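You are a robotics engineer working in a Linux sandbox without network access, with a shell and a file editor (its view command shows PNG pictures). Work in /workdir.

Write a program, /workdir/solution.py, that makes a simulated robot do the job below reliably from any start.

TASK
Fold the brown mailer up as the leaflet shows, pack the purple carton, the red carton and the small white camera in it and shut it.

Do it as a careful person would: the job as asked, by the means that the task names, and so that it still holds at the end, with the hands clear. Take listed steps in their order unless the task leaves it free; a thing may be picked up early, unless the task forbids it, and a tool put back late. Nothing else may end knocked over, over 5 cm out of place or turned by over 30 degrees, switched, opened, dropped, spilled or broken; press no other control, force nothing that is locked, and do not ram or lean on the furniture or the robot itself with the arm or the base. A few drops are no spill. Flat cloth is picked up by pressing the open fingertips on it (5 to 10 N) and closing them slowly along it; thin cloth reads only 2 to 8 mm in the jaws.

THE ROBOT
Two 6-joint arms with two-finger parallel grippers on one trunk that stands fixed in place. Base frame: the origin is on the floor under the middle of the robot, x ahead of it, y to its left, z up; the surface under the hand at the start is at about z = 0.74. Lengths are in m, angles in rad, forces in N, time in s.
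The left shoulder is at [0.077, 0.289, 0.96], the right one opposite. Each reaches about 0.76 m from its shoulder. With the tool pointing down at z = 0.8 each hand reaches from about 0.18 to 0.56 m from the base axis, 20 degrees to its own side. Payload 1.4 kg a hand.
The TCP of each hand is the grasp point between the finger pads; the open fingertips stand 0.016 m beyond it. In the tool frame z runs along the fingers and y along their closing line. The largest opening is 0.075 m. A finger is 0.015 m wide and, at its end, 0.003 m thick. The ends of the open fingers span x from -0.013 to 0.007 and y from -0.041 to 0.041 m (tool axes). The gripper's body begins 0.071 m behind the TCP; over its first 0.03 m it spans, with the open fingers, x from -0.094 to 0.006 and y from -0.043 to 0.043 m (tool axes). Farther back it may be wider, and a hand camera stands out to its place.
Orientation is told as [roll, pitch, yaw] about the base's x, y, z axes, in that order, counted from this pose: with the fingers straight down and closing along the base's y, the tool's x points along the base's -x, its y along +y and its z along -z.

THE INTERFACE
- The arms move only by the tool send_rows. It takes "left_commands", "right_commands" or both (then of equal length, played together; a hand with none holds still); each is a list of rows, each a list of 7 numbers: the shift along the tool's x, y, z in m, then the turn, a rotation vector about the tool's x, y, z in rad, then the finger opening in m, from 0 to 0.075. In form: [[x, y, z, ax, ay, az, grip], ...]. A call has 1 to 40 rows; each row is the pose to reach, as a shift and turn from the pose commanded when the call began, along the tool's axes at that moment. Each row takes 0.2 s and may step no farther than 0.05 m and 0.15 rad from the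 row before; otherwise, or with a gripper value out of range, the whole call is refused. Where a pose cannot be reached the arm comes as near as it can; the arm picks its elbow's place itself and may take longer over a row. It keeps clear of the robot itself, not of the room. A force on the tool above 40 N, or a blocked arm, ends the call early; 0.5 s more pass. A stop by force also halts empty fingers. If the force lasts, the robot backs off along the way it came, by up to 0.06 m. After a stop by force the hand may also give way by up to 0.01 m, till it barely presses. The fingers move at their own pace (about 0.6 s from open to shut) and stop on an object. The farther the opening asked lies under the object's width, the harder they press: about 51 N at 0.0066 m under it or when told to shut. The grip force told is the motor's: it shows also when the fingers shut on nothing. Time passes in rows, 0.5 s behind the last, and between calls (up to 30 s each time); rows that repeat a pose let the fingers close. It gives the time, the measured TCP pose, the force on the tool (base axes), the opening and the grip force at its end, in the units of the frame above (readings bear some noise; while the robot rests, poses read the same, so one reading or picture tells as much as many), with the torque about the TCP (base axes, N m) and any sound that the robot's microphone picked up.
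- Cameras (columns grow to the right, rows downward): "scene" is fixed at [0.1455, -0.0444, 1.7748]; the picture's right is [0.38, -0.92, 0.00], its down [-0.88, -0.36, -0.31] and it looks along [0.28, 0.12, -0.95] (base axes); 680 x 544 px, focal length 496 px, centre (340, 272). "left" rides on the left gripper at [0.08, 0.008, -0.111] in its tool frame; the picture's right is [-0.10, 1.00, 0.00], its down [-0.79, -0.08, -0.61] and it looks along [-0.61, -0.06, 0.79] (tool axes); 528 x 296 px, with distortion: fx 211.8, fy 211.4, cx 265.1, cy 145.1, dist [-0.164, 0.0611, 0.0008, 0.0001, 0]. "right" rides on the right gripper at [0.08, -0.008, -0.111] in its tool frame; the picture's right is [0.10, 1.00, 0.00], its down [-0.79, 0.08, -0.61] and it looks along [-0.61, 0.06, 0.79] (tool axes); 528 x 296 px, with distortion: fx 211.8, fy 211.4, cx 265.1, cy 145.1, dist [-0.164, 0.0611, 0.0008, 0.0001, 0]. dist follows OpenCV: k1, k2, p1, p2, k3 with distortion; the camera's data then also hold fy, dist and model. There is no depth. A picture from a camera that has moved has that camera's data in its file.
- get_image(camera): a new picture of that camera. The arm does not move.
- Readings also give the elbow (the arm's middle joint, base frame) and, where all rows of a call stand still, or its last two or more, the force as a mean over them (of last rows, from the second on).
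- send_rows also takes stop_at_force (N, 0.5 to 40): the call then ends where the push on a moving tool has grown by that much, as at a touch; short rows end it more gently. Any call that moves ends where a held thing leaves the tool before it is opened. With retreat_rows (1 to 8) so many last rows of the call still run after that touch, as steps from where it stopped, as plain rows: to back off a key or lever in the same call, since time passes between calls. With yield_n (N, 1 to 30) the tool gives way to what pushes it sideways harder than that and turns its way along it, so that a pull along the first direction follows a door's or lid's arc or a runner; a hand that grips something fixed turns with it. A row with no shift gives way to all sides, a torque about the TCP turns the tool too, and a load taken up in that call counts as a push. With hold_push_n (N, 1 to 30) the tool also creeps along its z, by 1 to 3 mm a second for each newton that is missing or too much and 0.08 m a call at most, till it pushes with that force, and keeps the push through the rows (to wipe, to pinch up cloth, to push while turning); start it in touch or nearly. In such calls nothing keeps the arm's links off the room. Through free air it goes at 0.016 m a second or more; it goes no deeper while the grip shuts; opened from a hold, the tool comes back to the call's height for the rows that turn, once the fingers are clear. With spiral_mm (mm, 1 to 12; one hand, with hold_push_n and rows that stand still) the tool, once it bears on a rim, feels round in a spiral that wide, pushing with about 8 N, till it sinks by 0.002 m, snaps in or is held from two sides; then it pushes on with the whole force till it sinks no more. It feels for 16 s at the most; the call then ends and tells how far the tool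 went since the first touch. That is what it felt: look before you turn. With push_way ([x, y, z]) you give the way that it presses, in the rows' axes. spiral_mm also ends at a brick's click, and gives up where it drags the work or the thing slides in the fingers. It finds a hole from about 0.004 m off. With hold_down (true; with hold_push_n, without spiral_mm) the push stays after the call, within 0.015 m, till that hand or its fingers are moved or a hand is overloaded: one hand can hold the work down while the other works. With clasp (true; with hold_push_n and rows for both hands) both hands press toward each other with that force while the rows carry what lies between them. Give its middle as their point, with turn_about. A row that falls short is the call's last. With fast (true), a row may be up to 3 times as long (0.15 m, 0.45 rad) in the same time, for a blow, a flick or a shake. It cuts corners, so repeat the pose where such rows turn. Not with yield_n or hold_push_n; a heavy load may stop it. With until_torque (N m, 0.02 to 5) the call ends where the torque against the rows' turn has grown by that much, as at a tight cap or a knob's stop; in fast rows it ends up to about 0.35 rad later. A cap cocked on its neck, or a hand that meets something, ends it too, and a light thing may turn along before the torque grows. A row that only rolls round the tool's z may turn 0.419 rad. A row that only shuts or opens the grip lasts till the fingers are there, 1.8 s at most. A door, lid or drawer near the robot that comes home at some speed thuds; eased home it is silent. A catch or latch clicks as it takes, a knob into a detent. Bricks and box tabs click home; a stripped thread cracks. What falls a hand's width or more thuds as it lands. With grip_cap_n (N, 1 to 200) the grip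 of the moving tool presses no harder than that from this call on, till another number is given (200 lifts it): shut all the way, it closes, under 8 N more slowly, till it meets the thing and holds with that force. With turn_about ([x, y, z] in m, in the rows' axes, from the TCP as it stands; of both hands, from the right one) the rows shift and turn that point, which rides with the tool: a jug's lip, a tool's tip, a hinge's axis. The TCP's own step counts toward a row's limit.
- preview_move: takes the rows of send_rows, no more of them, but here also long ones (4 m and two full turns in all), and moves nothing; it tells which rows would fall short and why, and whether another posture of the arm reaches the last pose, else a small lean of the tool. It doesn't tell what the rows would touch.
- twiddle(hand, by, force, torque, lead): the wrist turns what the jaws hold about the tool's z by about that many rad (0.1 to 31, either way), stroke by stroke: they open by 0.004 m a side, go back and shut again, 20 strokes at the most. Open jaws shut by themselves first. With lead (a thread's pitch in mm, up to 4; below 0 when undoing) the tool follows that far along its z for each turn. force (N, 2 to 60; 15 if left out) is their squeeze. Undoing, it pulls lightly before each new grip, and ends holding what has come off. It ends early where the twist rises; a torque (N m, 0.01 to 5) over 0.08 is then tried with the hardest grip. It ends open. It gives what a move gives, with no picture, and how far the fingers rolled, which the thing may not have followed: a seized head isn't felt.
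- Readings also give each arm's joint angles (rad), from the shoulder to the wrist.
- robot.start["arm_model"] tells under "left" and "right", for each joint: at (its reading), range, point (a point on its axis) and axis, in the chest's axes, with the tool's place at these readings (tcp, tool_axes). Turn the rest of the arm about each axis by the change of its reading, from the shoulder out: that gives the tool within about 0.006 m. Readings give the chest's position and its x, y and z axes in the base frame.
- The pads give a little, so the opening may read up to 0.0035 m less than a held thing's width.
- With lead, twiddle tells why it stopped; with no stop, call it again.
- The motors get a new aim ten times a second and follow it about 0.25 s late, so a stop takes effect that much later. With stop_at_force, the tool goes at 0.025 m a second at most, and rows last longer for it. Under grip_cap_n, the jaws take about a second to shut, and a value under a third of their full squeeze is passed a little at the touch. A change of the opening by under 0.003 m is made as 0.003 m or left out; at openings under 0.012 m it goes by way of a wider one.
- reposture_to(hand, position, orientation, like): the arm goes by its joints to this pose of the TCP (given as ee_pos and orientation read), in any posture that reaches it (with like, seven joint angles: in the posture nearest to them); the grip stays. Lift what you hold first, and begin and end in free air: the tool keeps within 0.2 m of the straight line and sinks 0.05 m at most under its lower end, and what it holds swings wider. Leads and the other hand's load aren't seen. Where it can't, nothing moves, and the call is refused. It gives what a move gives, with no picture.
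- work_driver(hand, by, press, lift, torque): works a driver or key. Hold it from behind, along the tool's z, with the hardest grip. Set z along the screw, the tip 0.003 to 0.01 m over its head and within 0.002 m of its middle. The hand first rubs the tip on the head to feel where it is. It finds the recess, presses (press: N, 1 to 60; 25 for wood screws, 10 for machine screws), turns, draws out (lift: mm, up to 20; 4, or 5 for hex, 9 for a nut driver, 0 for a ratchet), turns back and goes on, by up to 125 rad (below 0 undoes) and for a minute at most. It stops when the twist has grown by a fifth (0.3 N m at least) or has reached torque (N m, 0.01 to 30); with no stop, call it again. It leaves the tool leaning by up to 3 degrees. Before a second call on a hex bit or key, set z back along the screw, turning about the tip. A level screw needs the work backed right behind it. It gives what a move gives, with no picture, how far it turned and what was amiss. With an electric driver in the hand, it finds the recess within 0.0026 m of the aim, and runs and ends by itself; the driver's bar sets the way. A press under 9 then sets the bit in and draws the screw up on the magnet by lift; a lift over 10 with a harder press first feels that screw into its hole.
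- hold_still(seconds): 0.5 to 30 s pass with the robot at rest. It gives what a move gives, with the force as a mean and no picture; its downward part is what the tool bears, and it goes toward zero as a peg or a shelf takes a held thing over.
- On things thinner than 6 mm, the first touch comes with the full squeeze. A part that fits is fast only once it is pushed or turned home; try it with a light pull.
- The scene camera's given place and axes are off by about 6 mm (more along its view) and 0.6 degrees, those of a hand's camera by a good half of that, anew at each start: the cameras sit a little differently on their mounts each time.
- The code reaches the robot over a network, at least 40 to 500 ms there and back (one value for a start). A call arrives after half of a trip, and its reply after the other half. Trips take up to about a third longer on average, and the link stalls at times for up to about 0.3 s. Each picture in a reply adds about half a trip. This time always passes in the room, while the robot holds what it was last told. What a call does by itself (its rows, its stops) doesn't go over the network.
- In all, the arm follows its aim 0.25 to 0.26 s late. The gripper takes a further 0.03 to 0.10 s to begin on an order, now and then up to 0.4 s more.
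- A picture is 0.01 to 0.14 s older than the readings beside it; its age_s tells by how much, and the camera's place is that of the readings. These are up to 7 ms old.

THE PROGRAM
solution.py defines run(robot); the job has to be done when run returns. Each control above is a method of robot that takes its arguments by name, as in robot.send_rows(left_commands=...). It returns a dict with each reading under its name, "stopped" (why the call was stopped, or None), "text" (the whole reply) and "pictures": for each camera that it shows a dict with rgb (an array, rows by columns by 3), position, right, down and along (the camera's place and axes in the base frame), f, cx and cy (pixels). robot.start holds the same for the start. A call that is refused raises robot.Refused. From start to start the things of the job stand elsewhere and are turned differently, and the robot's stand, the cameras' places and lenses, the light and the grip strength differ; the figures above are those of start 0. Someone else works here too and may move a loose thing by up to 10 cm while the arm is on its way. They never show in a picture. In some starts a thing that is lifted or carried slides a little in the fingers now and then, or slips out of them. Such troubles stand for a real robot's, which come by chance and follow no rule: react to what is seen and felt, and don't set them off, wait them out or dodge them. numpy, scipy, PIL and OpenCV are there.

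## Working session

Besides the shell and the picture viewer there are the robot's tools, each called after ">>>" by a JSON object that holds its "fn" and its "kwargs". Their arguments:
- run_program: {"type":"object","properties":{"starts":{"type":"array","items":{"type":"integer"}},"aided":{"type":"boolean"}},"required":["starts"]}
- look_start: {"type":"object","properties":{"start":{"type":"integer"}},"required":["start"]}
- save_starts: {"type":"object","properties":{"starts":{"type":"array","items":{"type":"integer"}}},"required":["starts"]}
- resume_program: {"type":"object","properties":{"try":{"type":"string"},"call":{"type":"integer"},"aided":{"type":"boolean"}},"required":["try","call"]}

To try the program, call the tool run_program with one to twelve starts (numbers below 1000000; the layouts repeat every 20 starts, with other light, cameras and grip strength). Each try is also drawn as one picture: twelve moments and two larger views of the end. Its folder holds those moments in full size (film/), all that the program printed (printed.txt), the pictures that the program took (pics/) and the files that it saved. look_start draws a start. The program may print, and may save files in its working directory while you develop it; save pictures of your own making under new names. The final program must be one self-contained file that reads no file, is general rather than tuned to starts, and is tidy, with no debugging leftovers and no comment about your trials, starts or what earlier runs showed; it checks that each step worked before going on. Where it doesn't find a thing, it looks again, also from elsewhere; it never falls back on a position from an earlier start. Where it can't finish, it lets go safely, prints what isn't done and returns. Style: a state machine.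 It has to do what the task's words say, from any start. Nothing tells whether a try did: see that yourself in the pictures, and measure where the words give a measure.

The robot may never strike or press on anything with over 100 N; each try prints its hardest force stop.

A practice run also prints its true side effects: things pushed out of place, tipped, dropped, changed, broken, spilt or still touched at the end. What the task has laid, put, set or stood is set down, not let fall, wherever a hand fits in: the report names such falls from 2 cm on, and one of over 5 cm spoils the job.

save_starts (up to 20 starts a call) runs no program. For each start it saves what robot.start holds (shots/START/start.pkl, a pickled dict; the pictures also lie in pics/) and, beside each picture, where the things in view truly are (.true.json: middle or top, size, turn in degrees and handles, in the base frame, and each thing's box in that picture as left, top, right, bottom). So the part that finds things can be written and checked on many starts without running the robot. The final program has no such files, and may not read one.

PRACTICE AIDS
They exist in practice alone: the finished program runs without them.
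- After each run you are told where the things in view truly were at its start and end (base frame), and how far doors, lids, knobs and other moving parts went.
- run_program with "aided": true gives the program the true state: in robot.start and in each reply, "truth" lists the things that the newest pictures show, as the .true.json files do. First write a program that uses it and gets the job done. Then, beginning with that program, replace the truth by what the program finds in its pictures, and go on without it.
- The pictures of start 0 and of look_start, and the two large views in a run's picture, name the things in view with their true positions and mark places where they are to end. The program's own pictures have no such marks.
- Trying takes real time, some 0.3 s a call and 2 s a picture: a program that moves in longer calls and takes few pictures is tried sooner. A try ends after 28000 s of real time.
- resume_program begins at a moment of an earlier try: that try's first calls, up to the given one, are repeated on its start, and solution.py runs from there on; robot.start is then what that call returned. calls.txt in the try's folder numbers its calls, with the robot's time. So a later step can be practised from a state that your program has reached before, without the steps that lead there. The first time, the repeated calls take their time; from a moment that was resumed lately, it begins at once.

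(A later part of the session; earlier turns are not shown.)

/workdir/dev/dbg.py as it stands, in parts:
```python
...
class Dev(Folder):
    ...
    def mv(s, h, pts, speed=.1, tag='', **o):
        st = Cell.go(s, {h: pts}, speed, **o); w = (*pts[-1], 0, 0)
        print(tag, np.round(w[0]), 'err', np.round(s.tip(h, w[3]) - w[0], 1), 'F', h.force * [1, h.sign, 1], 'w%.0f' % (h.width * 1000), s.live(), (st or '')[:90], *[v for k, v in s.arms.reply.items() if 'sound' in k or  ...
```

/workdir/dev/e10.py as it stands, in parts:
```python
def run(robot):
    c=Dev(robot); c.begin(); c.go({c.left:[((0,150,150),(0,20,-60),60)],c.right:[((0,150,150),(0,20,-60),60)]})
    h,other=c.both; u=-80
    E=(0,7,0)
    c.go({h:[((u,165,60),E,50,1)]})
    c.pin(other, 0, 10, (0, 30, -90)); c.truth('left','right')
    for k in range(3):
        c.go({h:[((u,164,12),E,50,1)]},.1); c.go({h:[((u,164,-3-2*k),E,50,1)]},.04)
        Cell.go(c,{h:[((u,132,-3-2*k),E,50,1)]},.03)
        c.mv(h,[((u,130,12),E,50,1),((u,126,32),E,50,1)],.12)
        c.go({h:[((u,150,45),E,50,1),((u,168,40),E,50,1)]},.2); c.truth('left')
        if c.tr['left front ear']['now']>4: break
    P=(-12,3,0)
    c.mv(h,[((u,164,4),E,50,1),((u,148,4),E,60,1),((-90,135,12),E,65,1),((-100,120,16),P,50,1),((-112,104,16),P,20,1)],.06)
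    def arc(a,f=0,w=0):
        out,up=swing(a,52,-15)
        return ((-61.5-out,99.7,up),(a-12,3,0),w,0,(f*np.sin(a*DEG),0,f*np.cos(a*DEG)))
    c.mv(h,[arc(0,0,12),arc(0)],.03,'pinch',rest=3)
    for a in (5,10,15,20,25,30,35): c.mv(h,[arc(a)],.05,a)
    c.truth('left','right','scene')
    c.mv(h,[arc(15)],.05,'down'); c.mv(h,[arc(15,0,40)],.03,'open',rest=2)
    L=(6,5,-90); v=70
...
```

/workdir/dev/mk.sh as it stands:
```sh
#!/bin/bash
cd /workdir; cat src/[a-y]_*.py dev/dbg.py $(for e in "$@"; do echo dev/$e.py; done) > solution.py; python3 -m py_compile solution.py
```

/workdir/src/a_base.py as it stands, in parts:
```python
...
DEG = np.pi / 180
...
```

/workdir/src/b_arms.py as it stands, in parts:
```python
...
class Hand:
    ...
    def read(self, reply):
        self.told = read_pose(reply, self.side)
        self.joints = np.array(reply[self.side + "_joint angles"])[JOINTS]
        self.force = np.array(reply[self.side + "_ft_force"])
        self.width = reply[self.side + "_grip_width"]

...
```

```bash
cd /workdir && python3 - <<'E'
s=open('dev/e10.py').read()
s=s.replace("P=(-12,3,0)","P=(-18,3,0)").replace("(a-12,3,0)","(a*.8-18,3,0)")
s=s.replace("c.mv(h,[((u,164,4),E,50,1),((u,148,4),E,60,1),((-90,135,12),E,65,1),((-100,120,16),P,50,1),((-112,104,16),P,20,1)],.06)",
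"c.mv(h,[((u,164,4),E,50,1)]+[((u,99.7+56*np.cos(a*DEG)-3,56*np.sin(a*DEG)-min(a*.5,12)+2),E,50,1) for a in (8,20,35,50,65,80)],.06)\n    c.mv(h,[((-95,103,35),(-8,3,0),30,1),((-114,104,16),P,20,1)],.06)")
open('dev/e10.py','w').write(s)
E
dev/mk.sh e10; python3 dev/rep.py e10 0.002,x=.369 2>&1 | sed 's/R[a-z]*[+-]\/base:[0-9]* //g; s/box 3.. . z-0 yaw -\?0//; s/F \[[^]]*\]//' | grep 'err\|TROU' | cut -c1-200 | head -16
```

```text
 [-80 126  32] err [-1.2 21.3 -0.8]  w50      | lFE=33[-0..33] | Ltip+/table:14 Ltip-/lFE:5 Ltip+/lFE:5 
 [-80. 106.  45.] err [-3.4 18.5  2. ]  w50      | lFE=64[9..64] | Ltip+/lFE:3 
 [-114  104   16] err [1.  6.2 1.5]  w20      | lFE=79[64..85] | Ltip+/lFE:2 Lfin+/lFE:3 !Lj5~Rj5=19 !Lj5~Rrail=15 
pinch [-114.  100.   16.] err [0.1 0.7 1.7]  w3      | lFE=87[79..88] | Lfin+/lFE:3 Ltip+/lFE:2 Ltip-/lFE:2 Lfin-/lFE:2 !Lj5~Rrail=15 
5 [-112.  100.   21.] err [-0.2  0.7 -3.9]  w3      |  | Ltip+/lFE:2 Lfin+/lFE:4 Ltip-/lFE:2 Lfin-/lFE:3 !Lj5~Rrail=20 
10 [-110.  100.   25.] err [-0.7  0.6 -8.8]  w3      |  | Ltip+/lFE:3 Lfin+/lFE:4 Ltip-/lFE:4 Lfin-/lFE:4 !Lj5~Rrail=23 
15 [-108.  100.   29.] err [ -1.5   0.8 -12.9]  w3     box 369 2 z0 yaw 0 |  | Ltip+/lFE:1 Lfin+/lFE:4 Ltip-/lFE:2 Lfin-/lFE:3 
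20 [-105.  100.   33.] err [ -2.    1.4 -15. ]  w3     box 369 2 z1 yaw -0 |  | Ltip+/lFE:1 Lfin+/lFE:4 Ltip-/lFE:2 Lfin-/lFE:3 
25 [-102.  100.   37.] err [ -3.5   1.7 -14.9]  w3     box 369 2 z2 yaw -0 |  | Ltip+/lFE:1 Lfin+/lFE:4 Ltip-/lFE:5 Lfin-/lFE:4 
30 [-99. 100.  40.] err [ -4.7   1.8 -13.7]  w3     box 370 3 z3 yaw -0 |  | Ltip+/lFE:1 Lfin+/lFE:4 Ltip-/lFE:2 Lfin-/lFE:5 
35 [-95. 100.  43.] err [ -5.2   2.  -13. ]  w3     box 370 3 z4 yaw -0 | front=5 | Lfin+/lFE:4 Ltip-/lFE:4 Lfin-/lFE:3 Ltip+/lFE:1 
down [-108.  100.   29.] err [11.6  1.3  2.2]  w3      | front=18[5..18] lFE=87 | Ltip+/lFE:2 Lfin+/lFE:5 Ltip-/lFE:3 Lfin-/lFE:3 
open [-108.  100.   29.] err [2.1 3.1 0.3]  w40      | front=10[10..18] lFE=66[66..87] | Ltip+/lFE:1 Lfin+/lFE:1 
rest [-142   70    5] err [ 0.1 -0.1  0.4]  w60      | lFE=42[42..66] | Lfin+/lFE:2 Ltip+/lFE:2 !Lfin+~Rrail=8 
 [-131.   70.    5.] err [-0.1  0.1 -0.1]  w57      |  | 
25 [-126.   70.   18.] err [-1.9 -0.2 -2.1]  w52      | front=18[9..18] | Ltip-/front:2 
```

```bash
cd /workdir && sed -i 's/P=(-18,3,0)/P=(5,6,0)/; s/(a\*.8-18,3,0)/(5-a,6,0)/; s/(-8,3,0)/(3,6,0)/; s/c.pin(other, 0, 10,/c.pin(other, 0, 20,/' dev/e10.py; dev/mk.sh e10; python3 dev/rep.py e10 0.002,x=.369 2>&1 | sed 's/R[a-z]*[+-]\/base:[0-9]* //g; s/box 3.. . z-0 yaw -\?0//; s/F \[[^]]*\]//; s/L[tf]i[pn][+-]\/lFE:[0-9]* //g' | grep 'err\|TROU' | cut -c1-200 | head -16
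```

```text
 [-80 126  32] err [-1.3 21.3 -0.8]  w50      | lFE=33[-0..33] | Ltip+/table:10 
 [-80. 106.  45.] err [-3.4 18.5  2. ]  w50      | lFE=64[9..64] | 
 [-114  104   16] err [4.4 5.7 0.4]  w20      | lFE=78[64..84] | !Lcam~shelf=11 
pinch [-114.  100.   16.] err [3.3 1.3 0.6]  w3      | lFE=84[78..85] | !Lcam~shelf=10 
5 [-112.  100.   21.] err [3.2 1.3 0.1]  w3      | front=5[0..5] | !Lcam~shelf=11 
10 [-110.  100.   25.] err [ 3.   1.3 -0.3]  w3      | front=10[5..10] | 
15 [-108.  100.   29.] err [ 2.7  1.3 -0.7]  w3      | front=14[10..14] | 
20 [-105.  100.   33.] err [ 2.4  1.3 -1.2]  w3      | front=19[14..19] | 
25 [-102.  100.   37.] err [ 2.   1.3 -1.6]  w3      | front=24[19..24] | 
30 [-99. 100.  40.] err [ 1.5  1.4 -1.9]  w3      | front=28[24..28] | 
35 [-95. 100.  43.] err [ 1.   1.4 -2.1]  w3      | front=33[28..33] | 
down [-108.  100.   29.] err [ 1.5  1.5 -1.7]  w3      | front=13[13..33] | 
open [-108.  100.   29.] err [ 0.7  2.2 -1.8]  w40      | lFE=64[64..84] | 
rest [-142   70    5] err [ 0.1 -0.1  0.4]  w60      | lFE=42[42..64] | 
 [-131.   70.    5.] err [-0.1  0.1 -0.1]  w57      |  | 
25 [-126.   70.   18.] err [ 0.5 -1.  -1.4]  w52      | front=21[12..21] | Ltip-/front:2 
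```

>>> {"fn": "run_program", "kwargs": {"starts": [11], "aided": true}}

```text
start 11: the program ran to its end; ended at 82 s after 61 calls; force stops 0; side effects: none; picture: runs/017_start11/film.png
truly, at the start (base frame, m): brown mailer middle [0.369, 0.002, 0.741], turned -92.0 degrees; purple carton middle [0.495, -0.225, 0.748], turned -86.0 degrees; brown mailer inside top [0.373, 0.002, 0.743], turned -92.0 degrees; red carton middle [0.634, -0.232, 0.748], turned -119.0 degrees; small white camera middle [0.483, 0.225, 0.754], turned -85.0 degrees; brown mailer right wall top middle [0.363, -0.176, 0.741], turned to 0.0 degrees (shut 90.0, open 0.0); brown mailer right inner wall middle [0.362, -0.214, 0.741], turned to 0.0 degrees (shut 90.0, open 0.0); brown mailer left front ear middle [0.277, 0.133, 0.741], turned to -0.0 degrees (shut 90.0, open 0.0); brown mailer right outer wall middle [0.364, -0.137, 0.741], turned to 0.0 degrees (shut 90.0, open 0.0); brown mailer left outer wall middle [0.373, 0.141, 0.741], turned to 0.0 degrees (shut 90.0, open 0.0); brown mailer left wall top middle [0.375, 0.18, 0.741], turned to 0.0 degrees (shut 90.0, open 0.0); brown mailer left inner wall middle [0.376, 0.218, 0.741], turned to 0.0 degrees (shut 90.0, open 0.0); brown mailer right front ear middle [0.269, -0.122, 0.741], turned to -0.0 degrees (shut 90.0, open 0.0); brown mailer right back ear middle [0.46, -0.129, 0.741], turned to 0.0 degrees (shut 90.0, open 0.0); brown mailer front wall middle [0.272, 0.005, 0.741], turned to 0.0 degrees (shut 90.0, open 0.0); travel bottle middle [0.495, -0.32, 0.782], turned -115.0 degrees
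truly, at the end (base frame, m): brown mailer middle [0.372, 0.002, 0.741], turned -93.0 degrees; purple carton middle [0.495, -0.225, 0.748], turned -86.0 degrees; brown mailer inside top [0.376, 0.002, 0.743], turned -93.0 degrees; red carton middle [0.634, -0.232, 0.748], turned -119.0 degrees; small white camera middle [0.483, 0.225, 0.754], turned -85.0 degrees; brown mailer left front ear middle [0.287, 0.126, 0.767], turned to 48.3 degrees (shut 90.0, open 0.0); brown mailer front wall middle [0.276, 0.008, 0.747], turned to 9.1 degrees (shut 90.0, open 0.0); brown mailer right outer wall middle [0.364, -0.137, 0.742], turned to 0.1 degrees (shut 90.0, open 0.0); brown mailer back wall middle [0.469, -0.003, 0.742], turned to 0.0 degrees (shut 90.0, open 0.0); brown mailer right front ear middle [0.269, -0.12, 0.747], turned to 0.0 degrees (shut 90.0, open 0.0); brown mailer left outer wall middle [0.38, 0.141, 0.742], turned to 0.0 degrees (shut 90.0, open 0.0); brown mailer right back ear middle [0.46, -0.131, 0.742], turned to 0.0 degrees (shut 90.0, open 0.0); brown mailer right wall top middle [0.362, -0.175, 0.742], turned to -0.0 degrees (shut 90.0, open 0.0); brown mailer left wall top middle [0.382, 0.18, 0.742], turned to -0.0 degrees (shut 90.0, open 0.0); brown mailer right inner wall middle [0.359, -0.214, 0.742], turned to -0.0 degrees (shut 90.0, open 0.0); brown mailer left inner wall middle [0.385, 0.218, 0.742], turned to -0.0 degrees (shut 90.0, open 0.0)
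truly, parts that move: brown mailer right wall top turns from 90 (shut) to 0 (open) degrees: 0 at the start, 0 to 0 on the way, -0 at the end; brown mailer right inner wall turns from 90 (shut) to 0 (open) degrees: 0 at the start, 0 to 0 on the way, -0 at the end; brown mailer left front ear turns from 90 (shut) to 0 (open) degrees: -0 at the start, -0 to 84.9 on the way, 48.3 at the end; brown mailer right outer wall turns from 90 (shut) to 0 (open) degrees: 0 at the start, 0 to 0.1 on the way, 0.1 at the end; brown mailer left outer wall turns from 90 (shut) to 0 (open) degrees: 0 at the start, 0 to 0 on the way, 0 at the end; brown mailer left wall top turns from 90 (shut) to 0 (open) degrees: 0 at the start, 0 to 0 on the way, -0 at the end; brown mailer left inner wall turns from 90 (shut) to 0 (open) degrees: 0 at the start, 0 to 0 on the way, -0 at the end; brown mailer right front ear turns from 90 (shut) to 0 (open) degrees: -0 at the start, -0 to -0 on the way, 0 at the end
```

```bash
cd /workdir && cat $(ls -d runs/* | tail -1)/out.txt | sed 's/box \[0.369, 0.002, 0.741\] -92.0 t0//' | cut -c1-200
```

```text
  28 r cmd [ 0 20  3] err [-6.5  4.6 -0.5] F [-0.2  1.2 25.3] w 0.0
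 [-80 126  32] err [-1.9 21.4 -1.7] F [-0.1  3.8 -0.8] w51 lFE=29  
    box [0.369, 0.002, 0.741] -92.0 0 lFE=9
 [-80. 106.  45.] err [-2.7 12.4 -0.7] F [-1.5  2.4  1.6] w51 lFE=68  
 [-114  104   16] err [ 0.7  3.8 -0.4] F [ 2.9 -0.2  0. ] w20 lFE=77  
pinch [-114.  100.   16.] err [-0.2  1.4 -0.9] F [ 0.9 -1.1 -0.3] w2 lFE=84  
5 [-112.  100.   21.] err [-0.1  0.7 -0.9] F [-3.   0.8 -0.6] w2 lFE=85 front=6  
10 [-110.  100.   25.] err [-0.4  1.3 -1. ] F [-3.   0.  -1.1] w2 lFE=85 front=11  
15 [-108.  100.   29.] err [-1.   1.8 -1.2] F [-2.5 -0.2  0.1] w2 lFE=85 front=16  
20 [-105.  100.   33.] err [-1.   1.6 -1. ] F [-3.9  1.4  0.5] w2 lFE=84 front=21  
25 [-102.  100.   37.] err [-0.4  1.5 -1. ] F [-2.9  0.2 -2.3] w2 lFE=84 front=26  
30 [-99. 100.  40.] err [-1.1  1.6 -1.3] F [-3.9  0.4  0.8] w2 lFE=85 front=31  
35 [-95. 100.  43.] err [-0.6  1.4 -0.8] F [-2.3  0.  -1.5] w2 lFE=85 front=36  
down [-108.  100.   29.] err [-0.9  0.5  0.1] F [ 2.6 -1.5 -2.2] w2 lFE=85 front=16  
open [-108.  100.   29.] err [-2.1  1.4 -1. ] F [ 1.3 -0.6 -0.7] w40 lFE=64 front=15  
rest [-142   70    5] err [-2.4  2.6 -0.4] F [-0.1 -0.6  2.5] w60 lFE=48 front=13  
 [-131.   70.    5.] err [-0.8  2.3 -0.1] F [-0.2 -1.5 -2. ] w57 lFE=48 front=11  
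25 [-126.   70.   18.] err [-1.1  4.  -2.3] F [-1.5 -1.  -1.4] w51 lFE=48 front=20  
rest [-140   70    5] err [-1.  -0.6 -0.3] F [-0.7  2.6  1.1] w60 lFE=48 front=14  
45 [-112.   70.   38.] err [-10.3   5.2  -6.7] F [-1.  -2.3 -2.5] w47 lFE=48 front=29  
rest [-140   70    5] err [-0.9 -0.7 -0.2] F [-0.7  0.9  1. ] w61 lFE=48 front=13  
70 [-87.  70.  55.] err [-29.3   9.9 -15.2] F [-3.9 -2.9 -2.4] w36 lFE=48 front=35 box [0.371, 0.002, 0.741] -93.0 t0 
rest [-140   70    5] err [-0.7  1.5 -1.8] F [-0.6  2.2  0.8] w60 lFE=48 front=9 box [0.371, 0.002, 0.741] -93.0 t0 
90 [-63.  70.  60.] err [-10.1  10.4 -11. ] F [-0.4 -1.2  0.2] w29 lFE=48 front=12 box [0.372, 0.002, 0.741] -93.0 t0 
rest [-140   70    5] err [-1.9  0.1 -0.8] F [-1.7  2.6  1.2] w60 lFE=48 front=9 box [0.372, 0.002, 0.741] -93.0 t0 
```

```bash
cd /workdir; ls -R src dev | head -80; ls runs
```

```text
dev:
dbg.py
e1.py
e10.py
e2.py
e3.py
e4.py
e5.py
e6.py
e7.py
e8.py
e9.py
fitflat.py
layouts.py
lib0.py
lib1.py
mailer.py
mk.sh
mont.py
r1.py
r2.py
rep.py
vis.py

src:
a_base.py
b_arms.py
c_model.py
d_calib.py
e_cell.py
f_steps.py
002_start7
003_start16
003_start8
003_start9
004_start7
005_start7
006_start7
007_start11
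008_start11
008_start16
008_start7
009_start11
010_start11
011_start11
012_start11
013_start11
014_start11
015_start11
016_start11
017_start11
```

```bash
cd /workdir; cat src/a_base.py src/b_arms.py src/c_model.py
```

```text
import cv2
import numpy as np
from scipy.ndimage import map_coordinates
from scipy.optimize import least_squares
from scipy.spatial.transform import Rotation

DEG = np.pi / 180
MM = 0.001
TABLE = 0.74
SIDES = {"left": 1, "right": -1}
DOWN = np.diag([-1.0, 1.0, -1.0])       # tool axes with the fingers straight down
JOINTS = [0, 1, 3, 4, 5, 6]             # the readings list a dummy joint at index 2


class Trouble(Exception):
    """A step did not work out."""


# ---------------------------------------------------------------- geometry

def rot(vector):
    return cv2.Rodrigues(np.asarray(vector, float))[0]


def rotvec(matrix):
    return Rotation.from_matrix(matrix).as_rotvec()


def rot_z(angle):
    return rot([0, 0, angle])


def unit(vector):
    vector = np.asarray(vector, float)
    return vector / np.linalg.norm(vector)


def pose(position=(0, 0, 0), axes=np.eye(3)):
    matrix = np.eye(4)
    matrix[:3, :3], matrix[:3, 3] = axes, position
    return matrix


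def nudge(six):
    """The pose made of a shift and a rotation vector."""
    return pose(six[:3], rot(six[3:]))


def gap(a, b):
    """Shift and turn from pose a to pose b, in a's axes."""
    return np.r_[a[:3, :3].T @ (b[:3, 3] - a[:3, 3]), rotvec(a[:3, :3].T @ b[:3, :3])]


def inverse(a):
    return pose(-a[:3, :3].T @ a[:3, 3], a[:3, :3].T)


def carry(a, points):
    return np.asarray(points, float) @ a[:3, :3].T + a[:3, 3]


def read_pose(reply, side):
    axes = Rotation.from_euler("xyz", reply[side + "_orientation"]).as_matrix() @ DOWN
    return pose(reply[side + "_ee_pos"], axes)


class Chain:
    """Kinematics of one arm."""

    def __init__(self, model, chest):
        self.at = np.array(model["at"])[JOINTS]
        self.range = np.array(model["range"])[JOINTS]
        self.points = np.array(model["point"])[JOINTS] + chest
        self.axes = np.array([unit(model["axis"][j]) for j in JOINTS])
        u, _, v = np.linalg.svd(np.array(model["tool_axes"]).T)
        self.tool = pose(np.array(model["tcp"]) + chest, u @ v)

    def links(self, q):
        frame, frames = np.eye(4), []
        for point, axis, angle in zip(self.points, self.axes, q - self.at):
            turn = rot(axis * angle)
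            frame = frame @ pose(point - turn @ point, turn)
            frames.append(frame)
        return np.array(frames)

    def forward(self, q):
        return self.links(q)[-1] @ self.tool

    def jacobian(self, q):
        frames = self.links(q)
        tool = frames[-1] @ self.tool
        axes = np.einsum("nij,nj->ni", frames[:, :3, :3], self.axes)
        points = np.einsum("nij,nj->ni", frames[:, :3, :3], self.points) + frames[:, :3, 3]
        return tool, np.vstack([np.cross(axes, tool[:3, 3] - points).T, axes.T])

    def solve(self, target, q):
        """Joint angles for a tool pose, found from q on; None if there are none."""
        q = np.array(q, float)
        for _ in range(60):
            tool, jac = self.jacobian(q)
            error = np.r_[target[:3, 3] - tool[:3, 3], tool[:3, :3] @ gap(tool, target)[3:]]
            if np.linalg.norm(error) < 1e-4:
                return q
            step = np.linalg.solve(jac.T @ jac + 1e-5 * np.eye(6), jac.T @ error)
            q += step * min(1, 0.4 / np.abs(step).max())
        return None

    def margin(self, q):
        return np.minimum(q - self.range[:, 0], self.range[:, 1] - q).min()


# ---------------------------------------------------------------- arms

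FRICTION = np.array([0.005, 0.014, 0.010, 0.008, 0.008, 0.009])     # a motor trails its command by this
PLAY = np.array([0.0026, 0.0005, 0.0007, 0.0019, 0.0024, 0.0017])   # and the joint its motor by this
STIFFNESS = np.array([80, 80, 80, 10, 10, 10]) / 1.1                # of the joints, in N m per rad


class Hand:
    """One arm, with what is known of the errors in its readings and of its friction."""

    def __init__(self, side, start):
        self.side, self.sign = side, SIDES[side]
        self.chain = Chain(start["arm_model"][side], np.array([0, 0, 0.96]))
        self.offset = np.zeros(6)       # true joint angles less their readings
        self.mount = np.zeros(6)        # error of the camera's given place
        self.heading = np.zeros(6)      # the way each joint last moved
        self.grip = 0.075
        self.push = np.zeros(3)         # the force that the fingertips are told to exert
        self.read(start)
        self.command, self.aim = self.told, self.joints

    def read(self, reply):
        self.told = read_pose(reply, self.side)
        self.joints = np.array(reply[self.side + "_joint angles"])[JOINTS]
        self.force = np.array(reply[self.side + "_ft_force"])
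        self.width = reply[self.side + "_grip_width"]

    def restart(self):
        """The command is now where the hand stands."""
        self.command, self.aim, self.heading, self.push = self.told, self.joints, np.zeros(6), np.zeros(3)

    def bend(self, joints, heading):
        """What play, and the hand's weight on the wrist, add to the motors' angles."""
        frames = self.chain.links(joints)
        weight_at = 0.55 * carry(frames[4], self.chain.points[5]) + 0.45 * carry(frames[5] @ self.chain.tool, [-0.03, 0, -0.1])
        lever = weight_at - carry(frames[3], self.chain.points[3])
        torque = np.cross(lever, [0, 0, -15.0]) @ frames[3, :3, :3] @ self.chain.axes[3]
        return np.array([0, 0, 0, 0.011 * torque, 0, 0]) - PLAY * heading

    def true(self, joints, heading):
        return self.chain.forward(joints + self.bend(joints, heading) + self.offset)

    @property
    def pose(self):
        return self.true(self.joints, self.heading)

    @property
    def goal(self):
        return self.true(self.aim, self.heading)

    def plan(self, targets):
        """Joint aims and commands for way points; a command leads its aim by the friction and the push."""
        heading, steps = self.heading, []
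        before = self.aim + self.bend(self.aim, heading) + self.offset
        for target, opening, push in targets:
            q = self.chain.solve(target, before)
            if q is None or self.chain.margin(q - self.offset) < 0.04:
                raise Trouble(f"the {self.side} hand cannot reach {target[:3, 3].round(3)}")
            heading = np.clip(heading + (q - before) / 0.002, -1, 1)
            aim, before = q - self.offset - self.bend(q, heading), q
            torque = self.chain.jacobian(q)[1].T @ np.r_[push, np.cross(target[:3, 2] * 0.016, push)]
            steps.append((aim, heading, self.chain.forward(aim + FRICTION * heading + torque / STIFFNESS), opening, push))
        return steps


class Arms:
    """Moves the hands along true poses in the base frame."""

    def __init__(self, robot):
        self.robot = robot
        self.hands = {side: Hand(side, robot.start) for side in SIDES}
        self.reply = robot.start

    def take(self, reply):
        self.reply = reply
        for hand in self.hands.values():
            hand.read(reply)
        return reply

    def anchor(self, hand):
        """Make the commanded pose a known one. The hand must be in free air."""
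        here = hand.told
        angles = Rotation.from_matrix(here[:3, :3] @ DOWN).as_euler("xyz")
        self.take(self.robot.reposture_to(hand=hand.side, position=here[:3, 3].tolist(), orientation=angles.tolist()))
        hand.restart()
        hand.command = here

    def move(self, paths, speed=0.2, rest=0, **options):
        """paths: hand -> list of (pose, opening, push). Returns why the move was stopped, or None."""
        legs = max(len(path) for path in paths.values())
        last = {hand: (hand.goal, hand.grip, hand.push) for hand in paths}
        rows = {hand: [] for hand in paths}
        for leg in range(legs):
            ends = {hand: path[min(leg, len(path) - 1)] for hand, path in paths.items()}
            spans = {hand: gap(last[hand][0], ends[hand][0]) for hand in paths}
            count = max(max(np.linalg.norm(span[:3]) / (0.2 * speed), np.linalg.norm(span[3:]) / min(0.13, 1.5 * speed))
                        for span in spans.values())
            count = max(count, *(np.linalg.norm(ends[hand][2] - last[hand][2]) / 4 for hand in paths))
            count = max(1, int(np.ceil(count - 0.02)))
            for hand, span in spans.items():
                start, opening, push = last[hand]
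                rows[hand] += [(start @ nudge(span * f), opening + f * (ends[hand][1] - opening), push + f * (ends[hand][2] - push))
                               for f in np.arange(1, count + 1) / count]
            last = ends
        plans = self.within_limits({hand: hand.plan(path) for hand, path in rows.items()})
        plans = {hand: plan + plan[-1:] * rest for hand, plan in plans.items()}
        for first in range(0, len(next(iter(plans.values()))), 40):
            commands = {}
            for hand, plan in plans.items():
                part = plan[first:first + 40]
                commands[hand.side + "_commands"] = [[*gap(hand.command, step[2]).tolist(), float(np.clip(step[3], 0, 0.075))]
                                                     for step in part]
                hand.aim, hand.heading, hand.command, hand.grip, hand.push = part[-1]
            reply = self.take(self.robot.send_rows(**commands, **options))
            stopped = reply["stopped"] or next((f"{key}: {reply[key]}" for key in reply if "out of reach" in key), None)
            if stopped:
                for hand in plans:
                    hand.restart()
                return stopped
        return None

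    def look(self, camera):
        return View(self.robot.get_image(camera=camera)["pictures"][camera], self.hands.get(camera))

    @staticmethod
    def within_limits(plans):
        """Split the rows that step farther than a row may."""
        result = {hand: [] for hand in plans}
        before = {hand: hand.command for hand in plans}
        for steps in zip(*plans.values()):
            spans = [gap(before[hand], step[2]) for hand, step in zip(plans, steps)]
            count = 1 + int(max(max(np.linalg.norm(s[:3]) / 0.049, np.linalg.norm(s[3:]) / 0.148) for s in spans))
            for hand, (aim, heading, command, *others), span in zip(plans, steps, spans):
                result[hand] += [(aim, heading, before[hand] @ nudge(span * (i + 1) / count), *others) for i in range(count)]
                before[hand] = command
        return result


# ---------------------------------------------------------------- the mailer

CARD = 2.6      # thickness; the mailer's measures are in mm


def corner(centre, radius, first, last):
    return [(centre[0] + radius * np.cos(a), centre[1] + radius * np.sin(a)) for a in np.radians(np.linspace(first, last, 5))]


def cut_panels():
    """The flat blank: u runs towards the lid, v to the left.

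    Each panel has its parent, a point and the axis of its crease, and an outline that starts with the crease.
    """
    panels = {
        "base": (None, (0, 0), (0, 0), [(-61.5, -103.5), (61.5, -103.5), (61.5, 103.5), (-61.5, 103.5)]),
        "front": ("base", (-61.5, 0), (0, 1),
                  [(-61.5, -99.7), (-61.5, 99.7), (-132, 99.7), *corner((-132, 0), 10, 90, -90), (-132, -99.7)]),
        "back": ("base", (61.5, 0), (0, -1), [(61.5, 99.7), (61.5, -99.7), (132.5, -99.7), (132.5, 99.7)]),
        "lid": ("back", (132.5, 0), (0, -1), [(132.5, 92), (132.5, -92), (252, -92), (252, 92)]),
        "tuck": ("lid", (252, 0), (0, -1),
                 [(252, 88), (252, -88), *corner((297, -68), 20, -90, 0), *corner((297, 68), 20, 0, 90)]),
    }
    for side, sign in SIDES.items():
        for name, parent, crease, outline in [
            ("front ear", "front", 99.7, [(-130.5, 99.7), (-64.5, 99.7), (-64.5, 156), (-116, 156), (-130.5, 130)]),
            ("back ear", "back", 99.7, [(64.5, 99.7), (130.5, 99.7), (130.5, 130), (116, 156), (64.5, 156)]),
            ("outer", "base", 103.5, [(-61.5, 103.5), (61.5, 103.5), (61.5, 174.5), (-61.5, 174.5)]),
            ("top", side + " outer", 174.5, [(-58, 174.5), (58, 174.5), (58, 181.5), (-58, 181.5)]),
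            ("inner", side + " top", 181.5, [(-58, 181.5), (58, 181.5), (56, 250), (-56, 250)]),
            ("wing", "lid", 92, [(134, 92), (245, 92), (225, 153), (187, 153), (168, 143), (152, 128), (140, 111)]),
        ]:
            outline = [(u, sign * v) for u, v in outline]
            if sign < 0:
                outline = outline[1::-1] + outline[:1:-1]
            panels[f"{side} {name}"] = (parent, (0, sign * crease), (sign, 0), outline)
    return {name: (parent, np.array([*point, CARD / 2]) * MM, np.array([*axis, 0.0]), np.array(outline) * MM)
            for name, (parent, point, axis, outline) in panels.items()}


PANELS = cut_panels()


def panel_frames(base, angles):
    """For each panel, the pose that takes it from its place in the flat blank to the base frame."""
    frames = {"base": base}
    for name, (parent, point, axis, _) in PANELS.items():
        if parent:
            turn = rot(axis * angles.get(name, 0.0) * DEG)
            frames[name] = frames[parent] @ pose(point - turn @ point, turn)
    return frames


def on_table(x, y, yaw):
    return pose([x, y, TABLE], rot_z(yaw))
```

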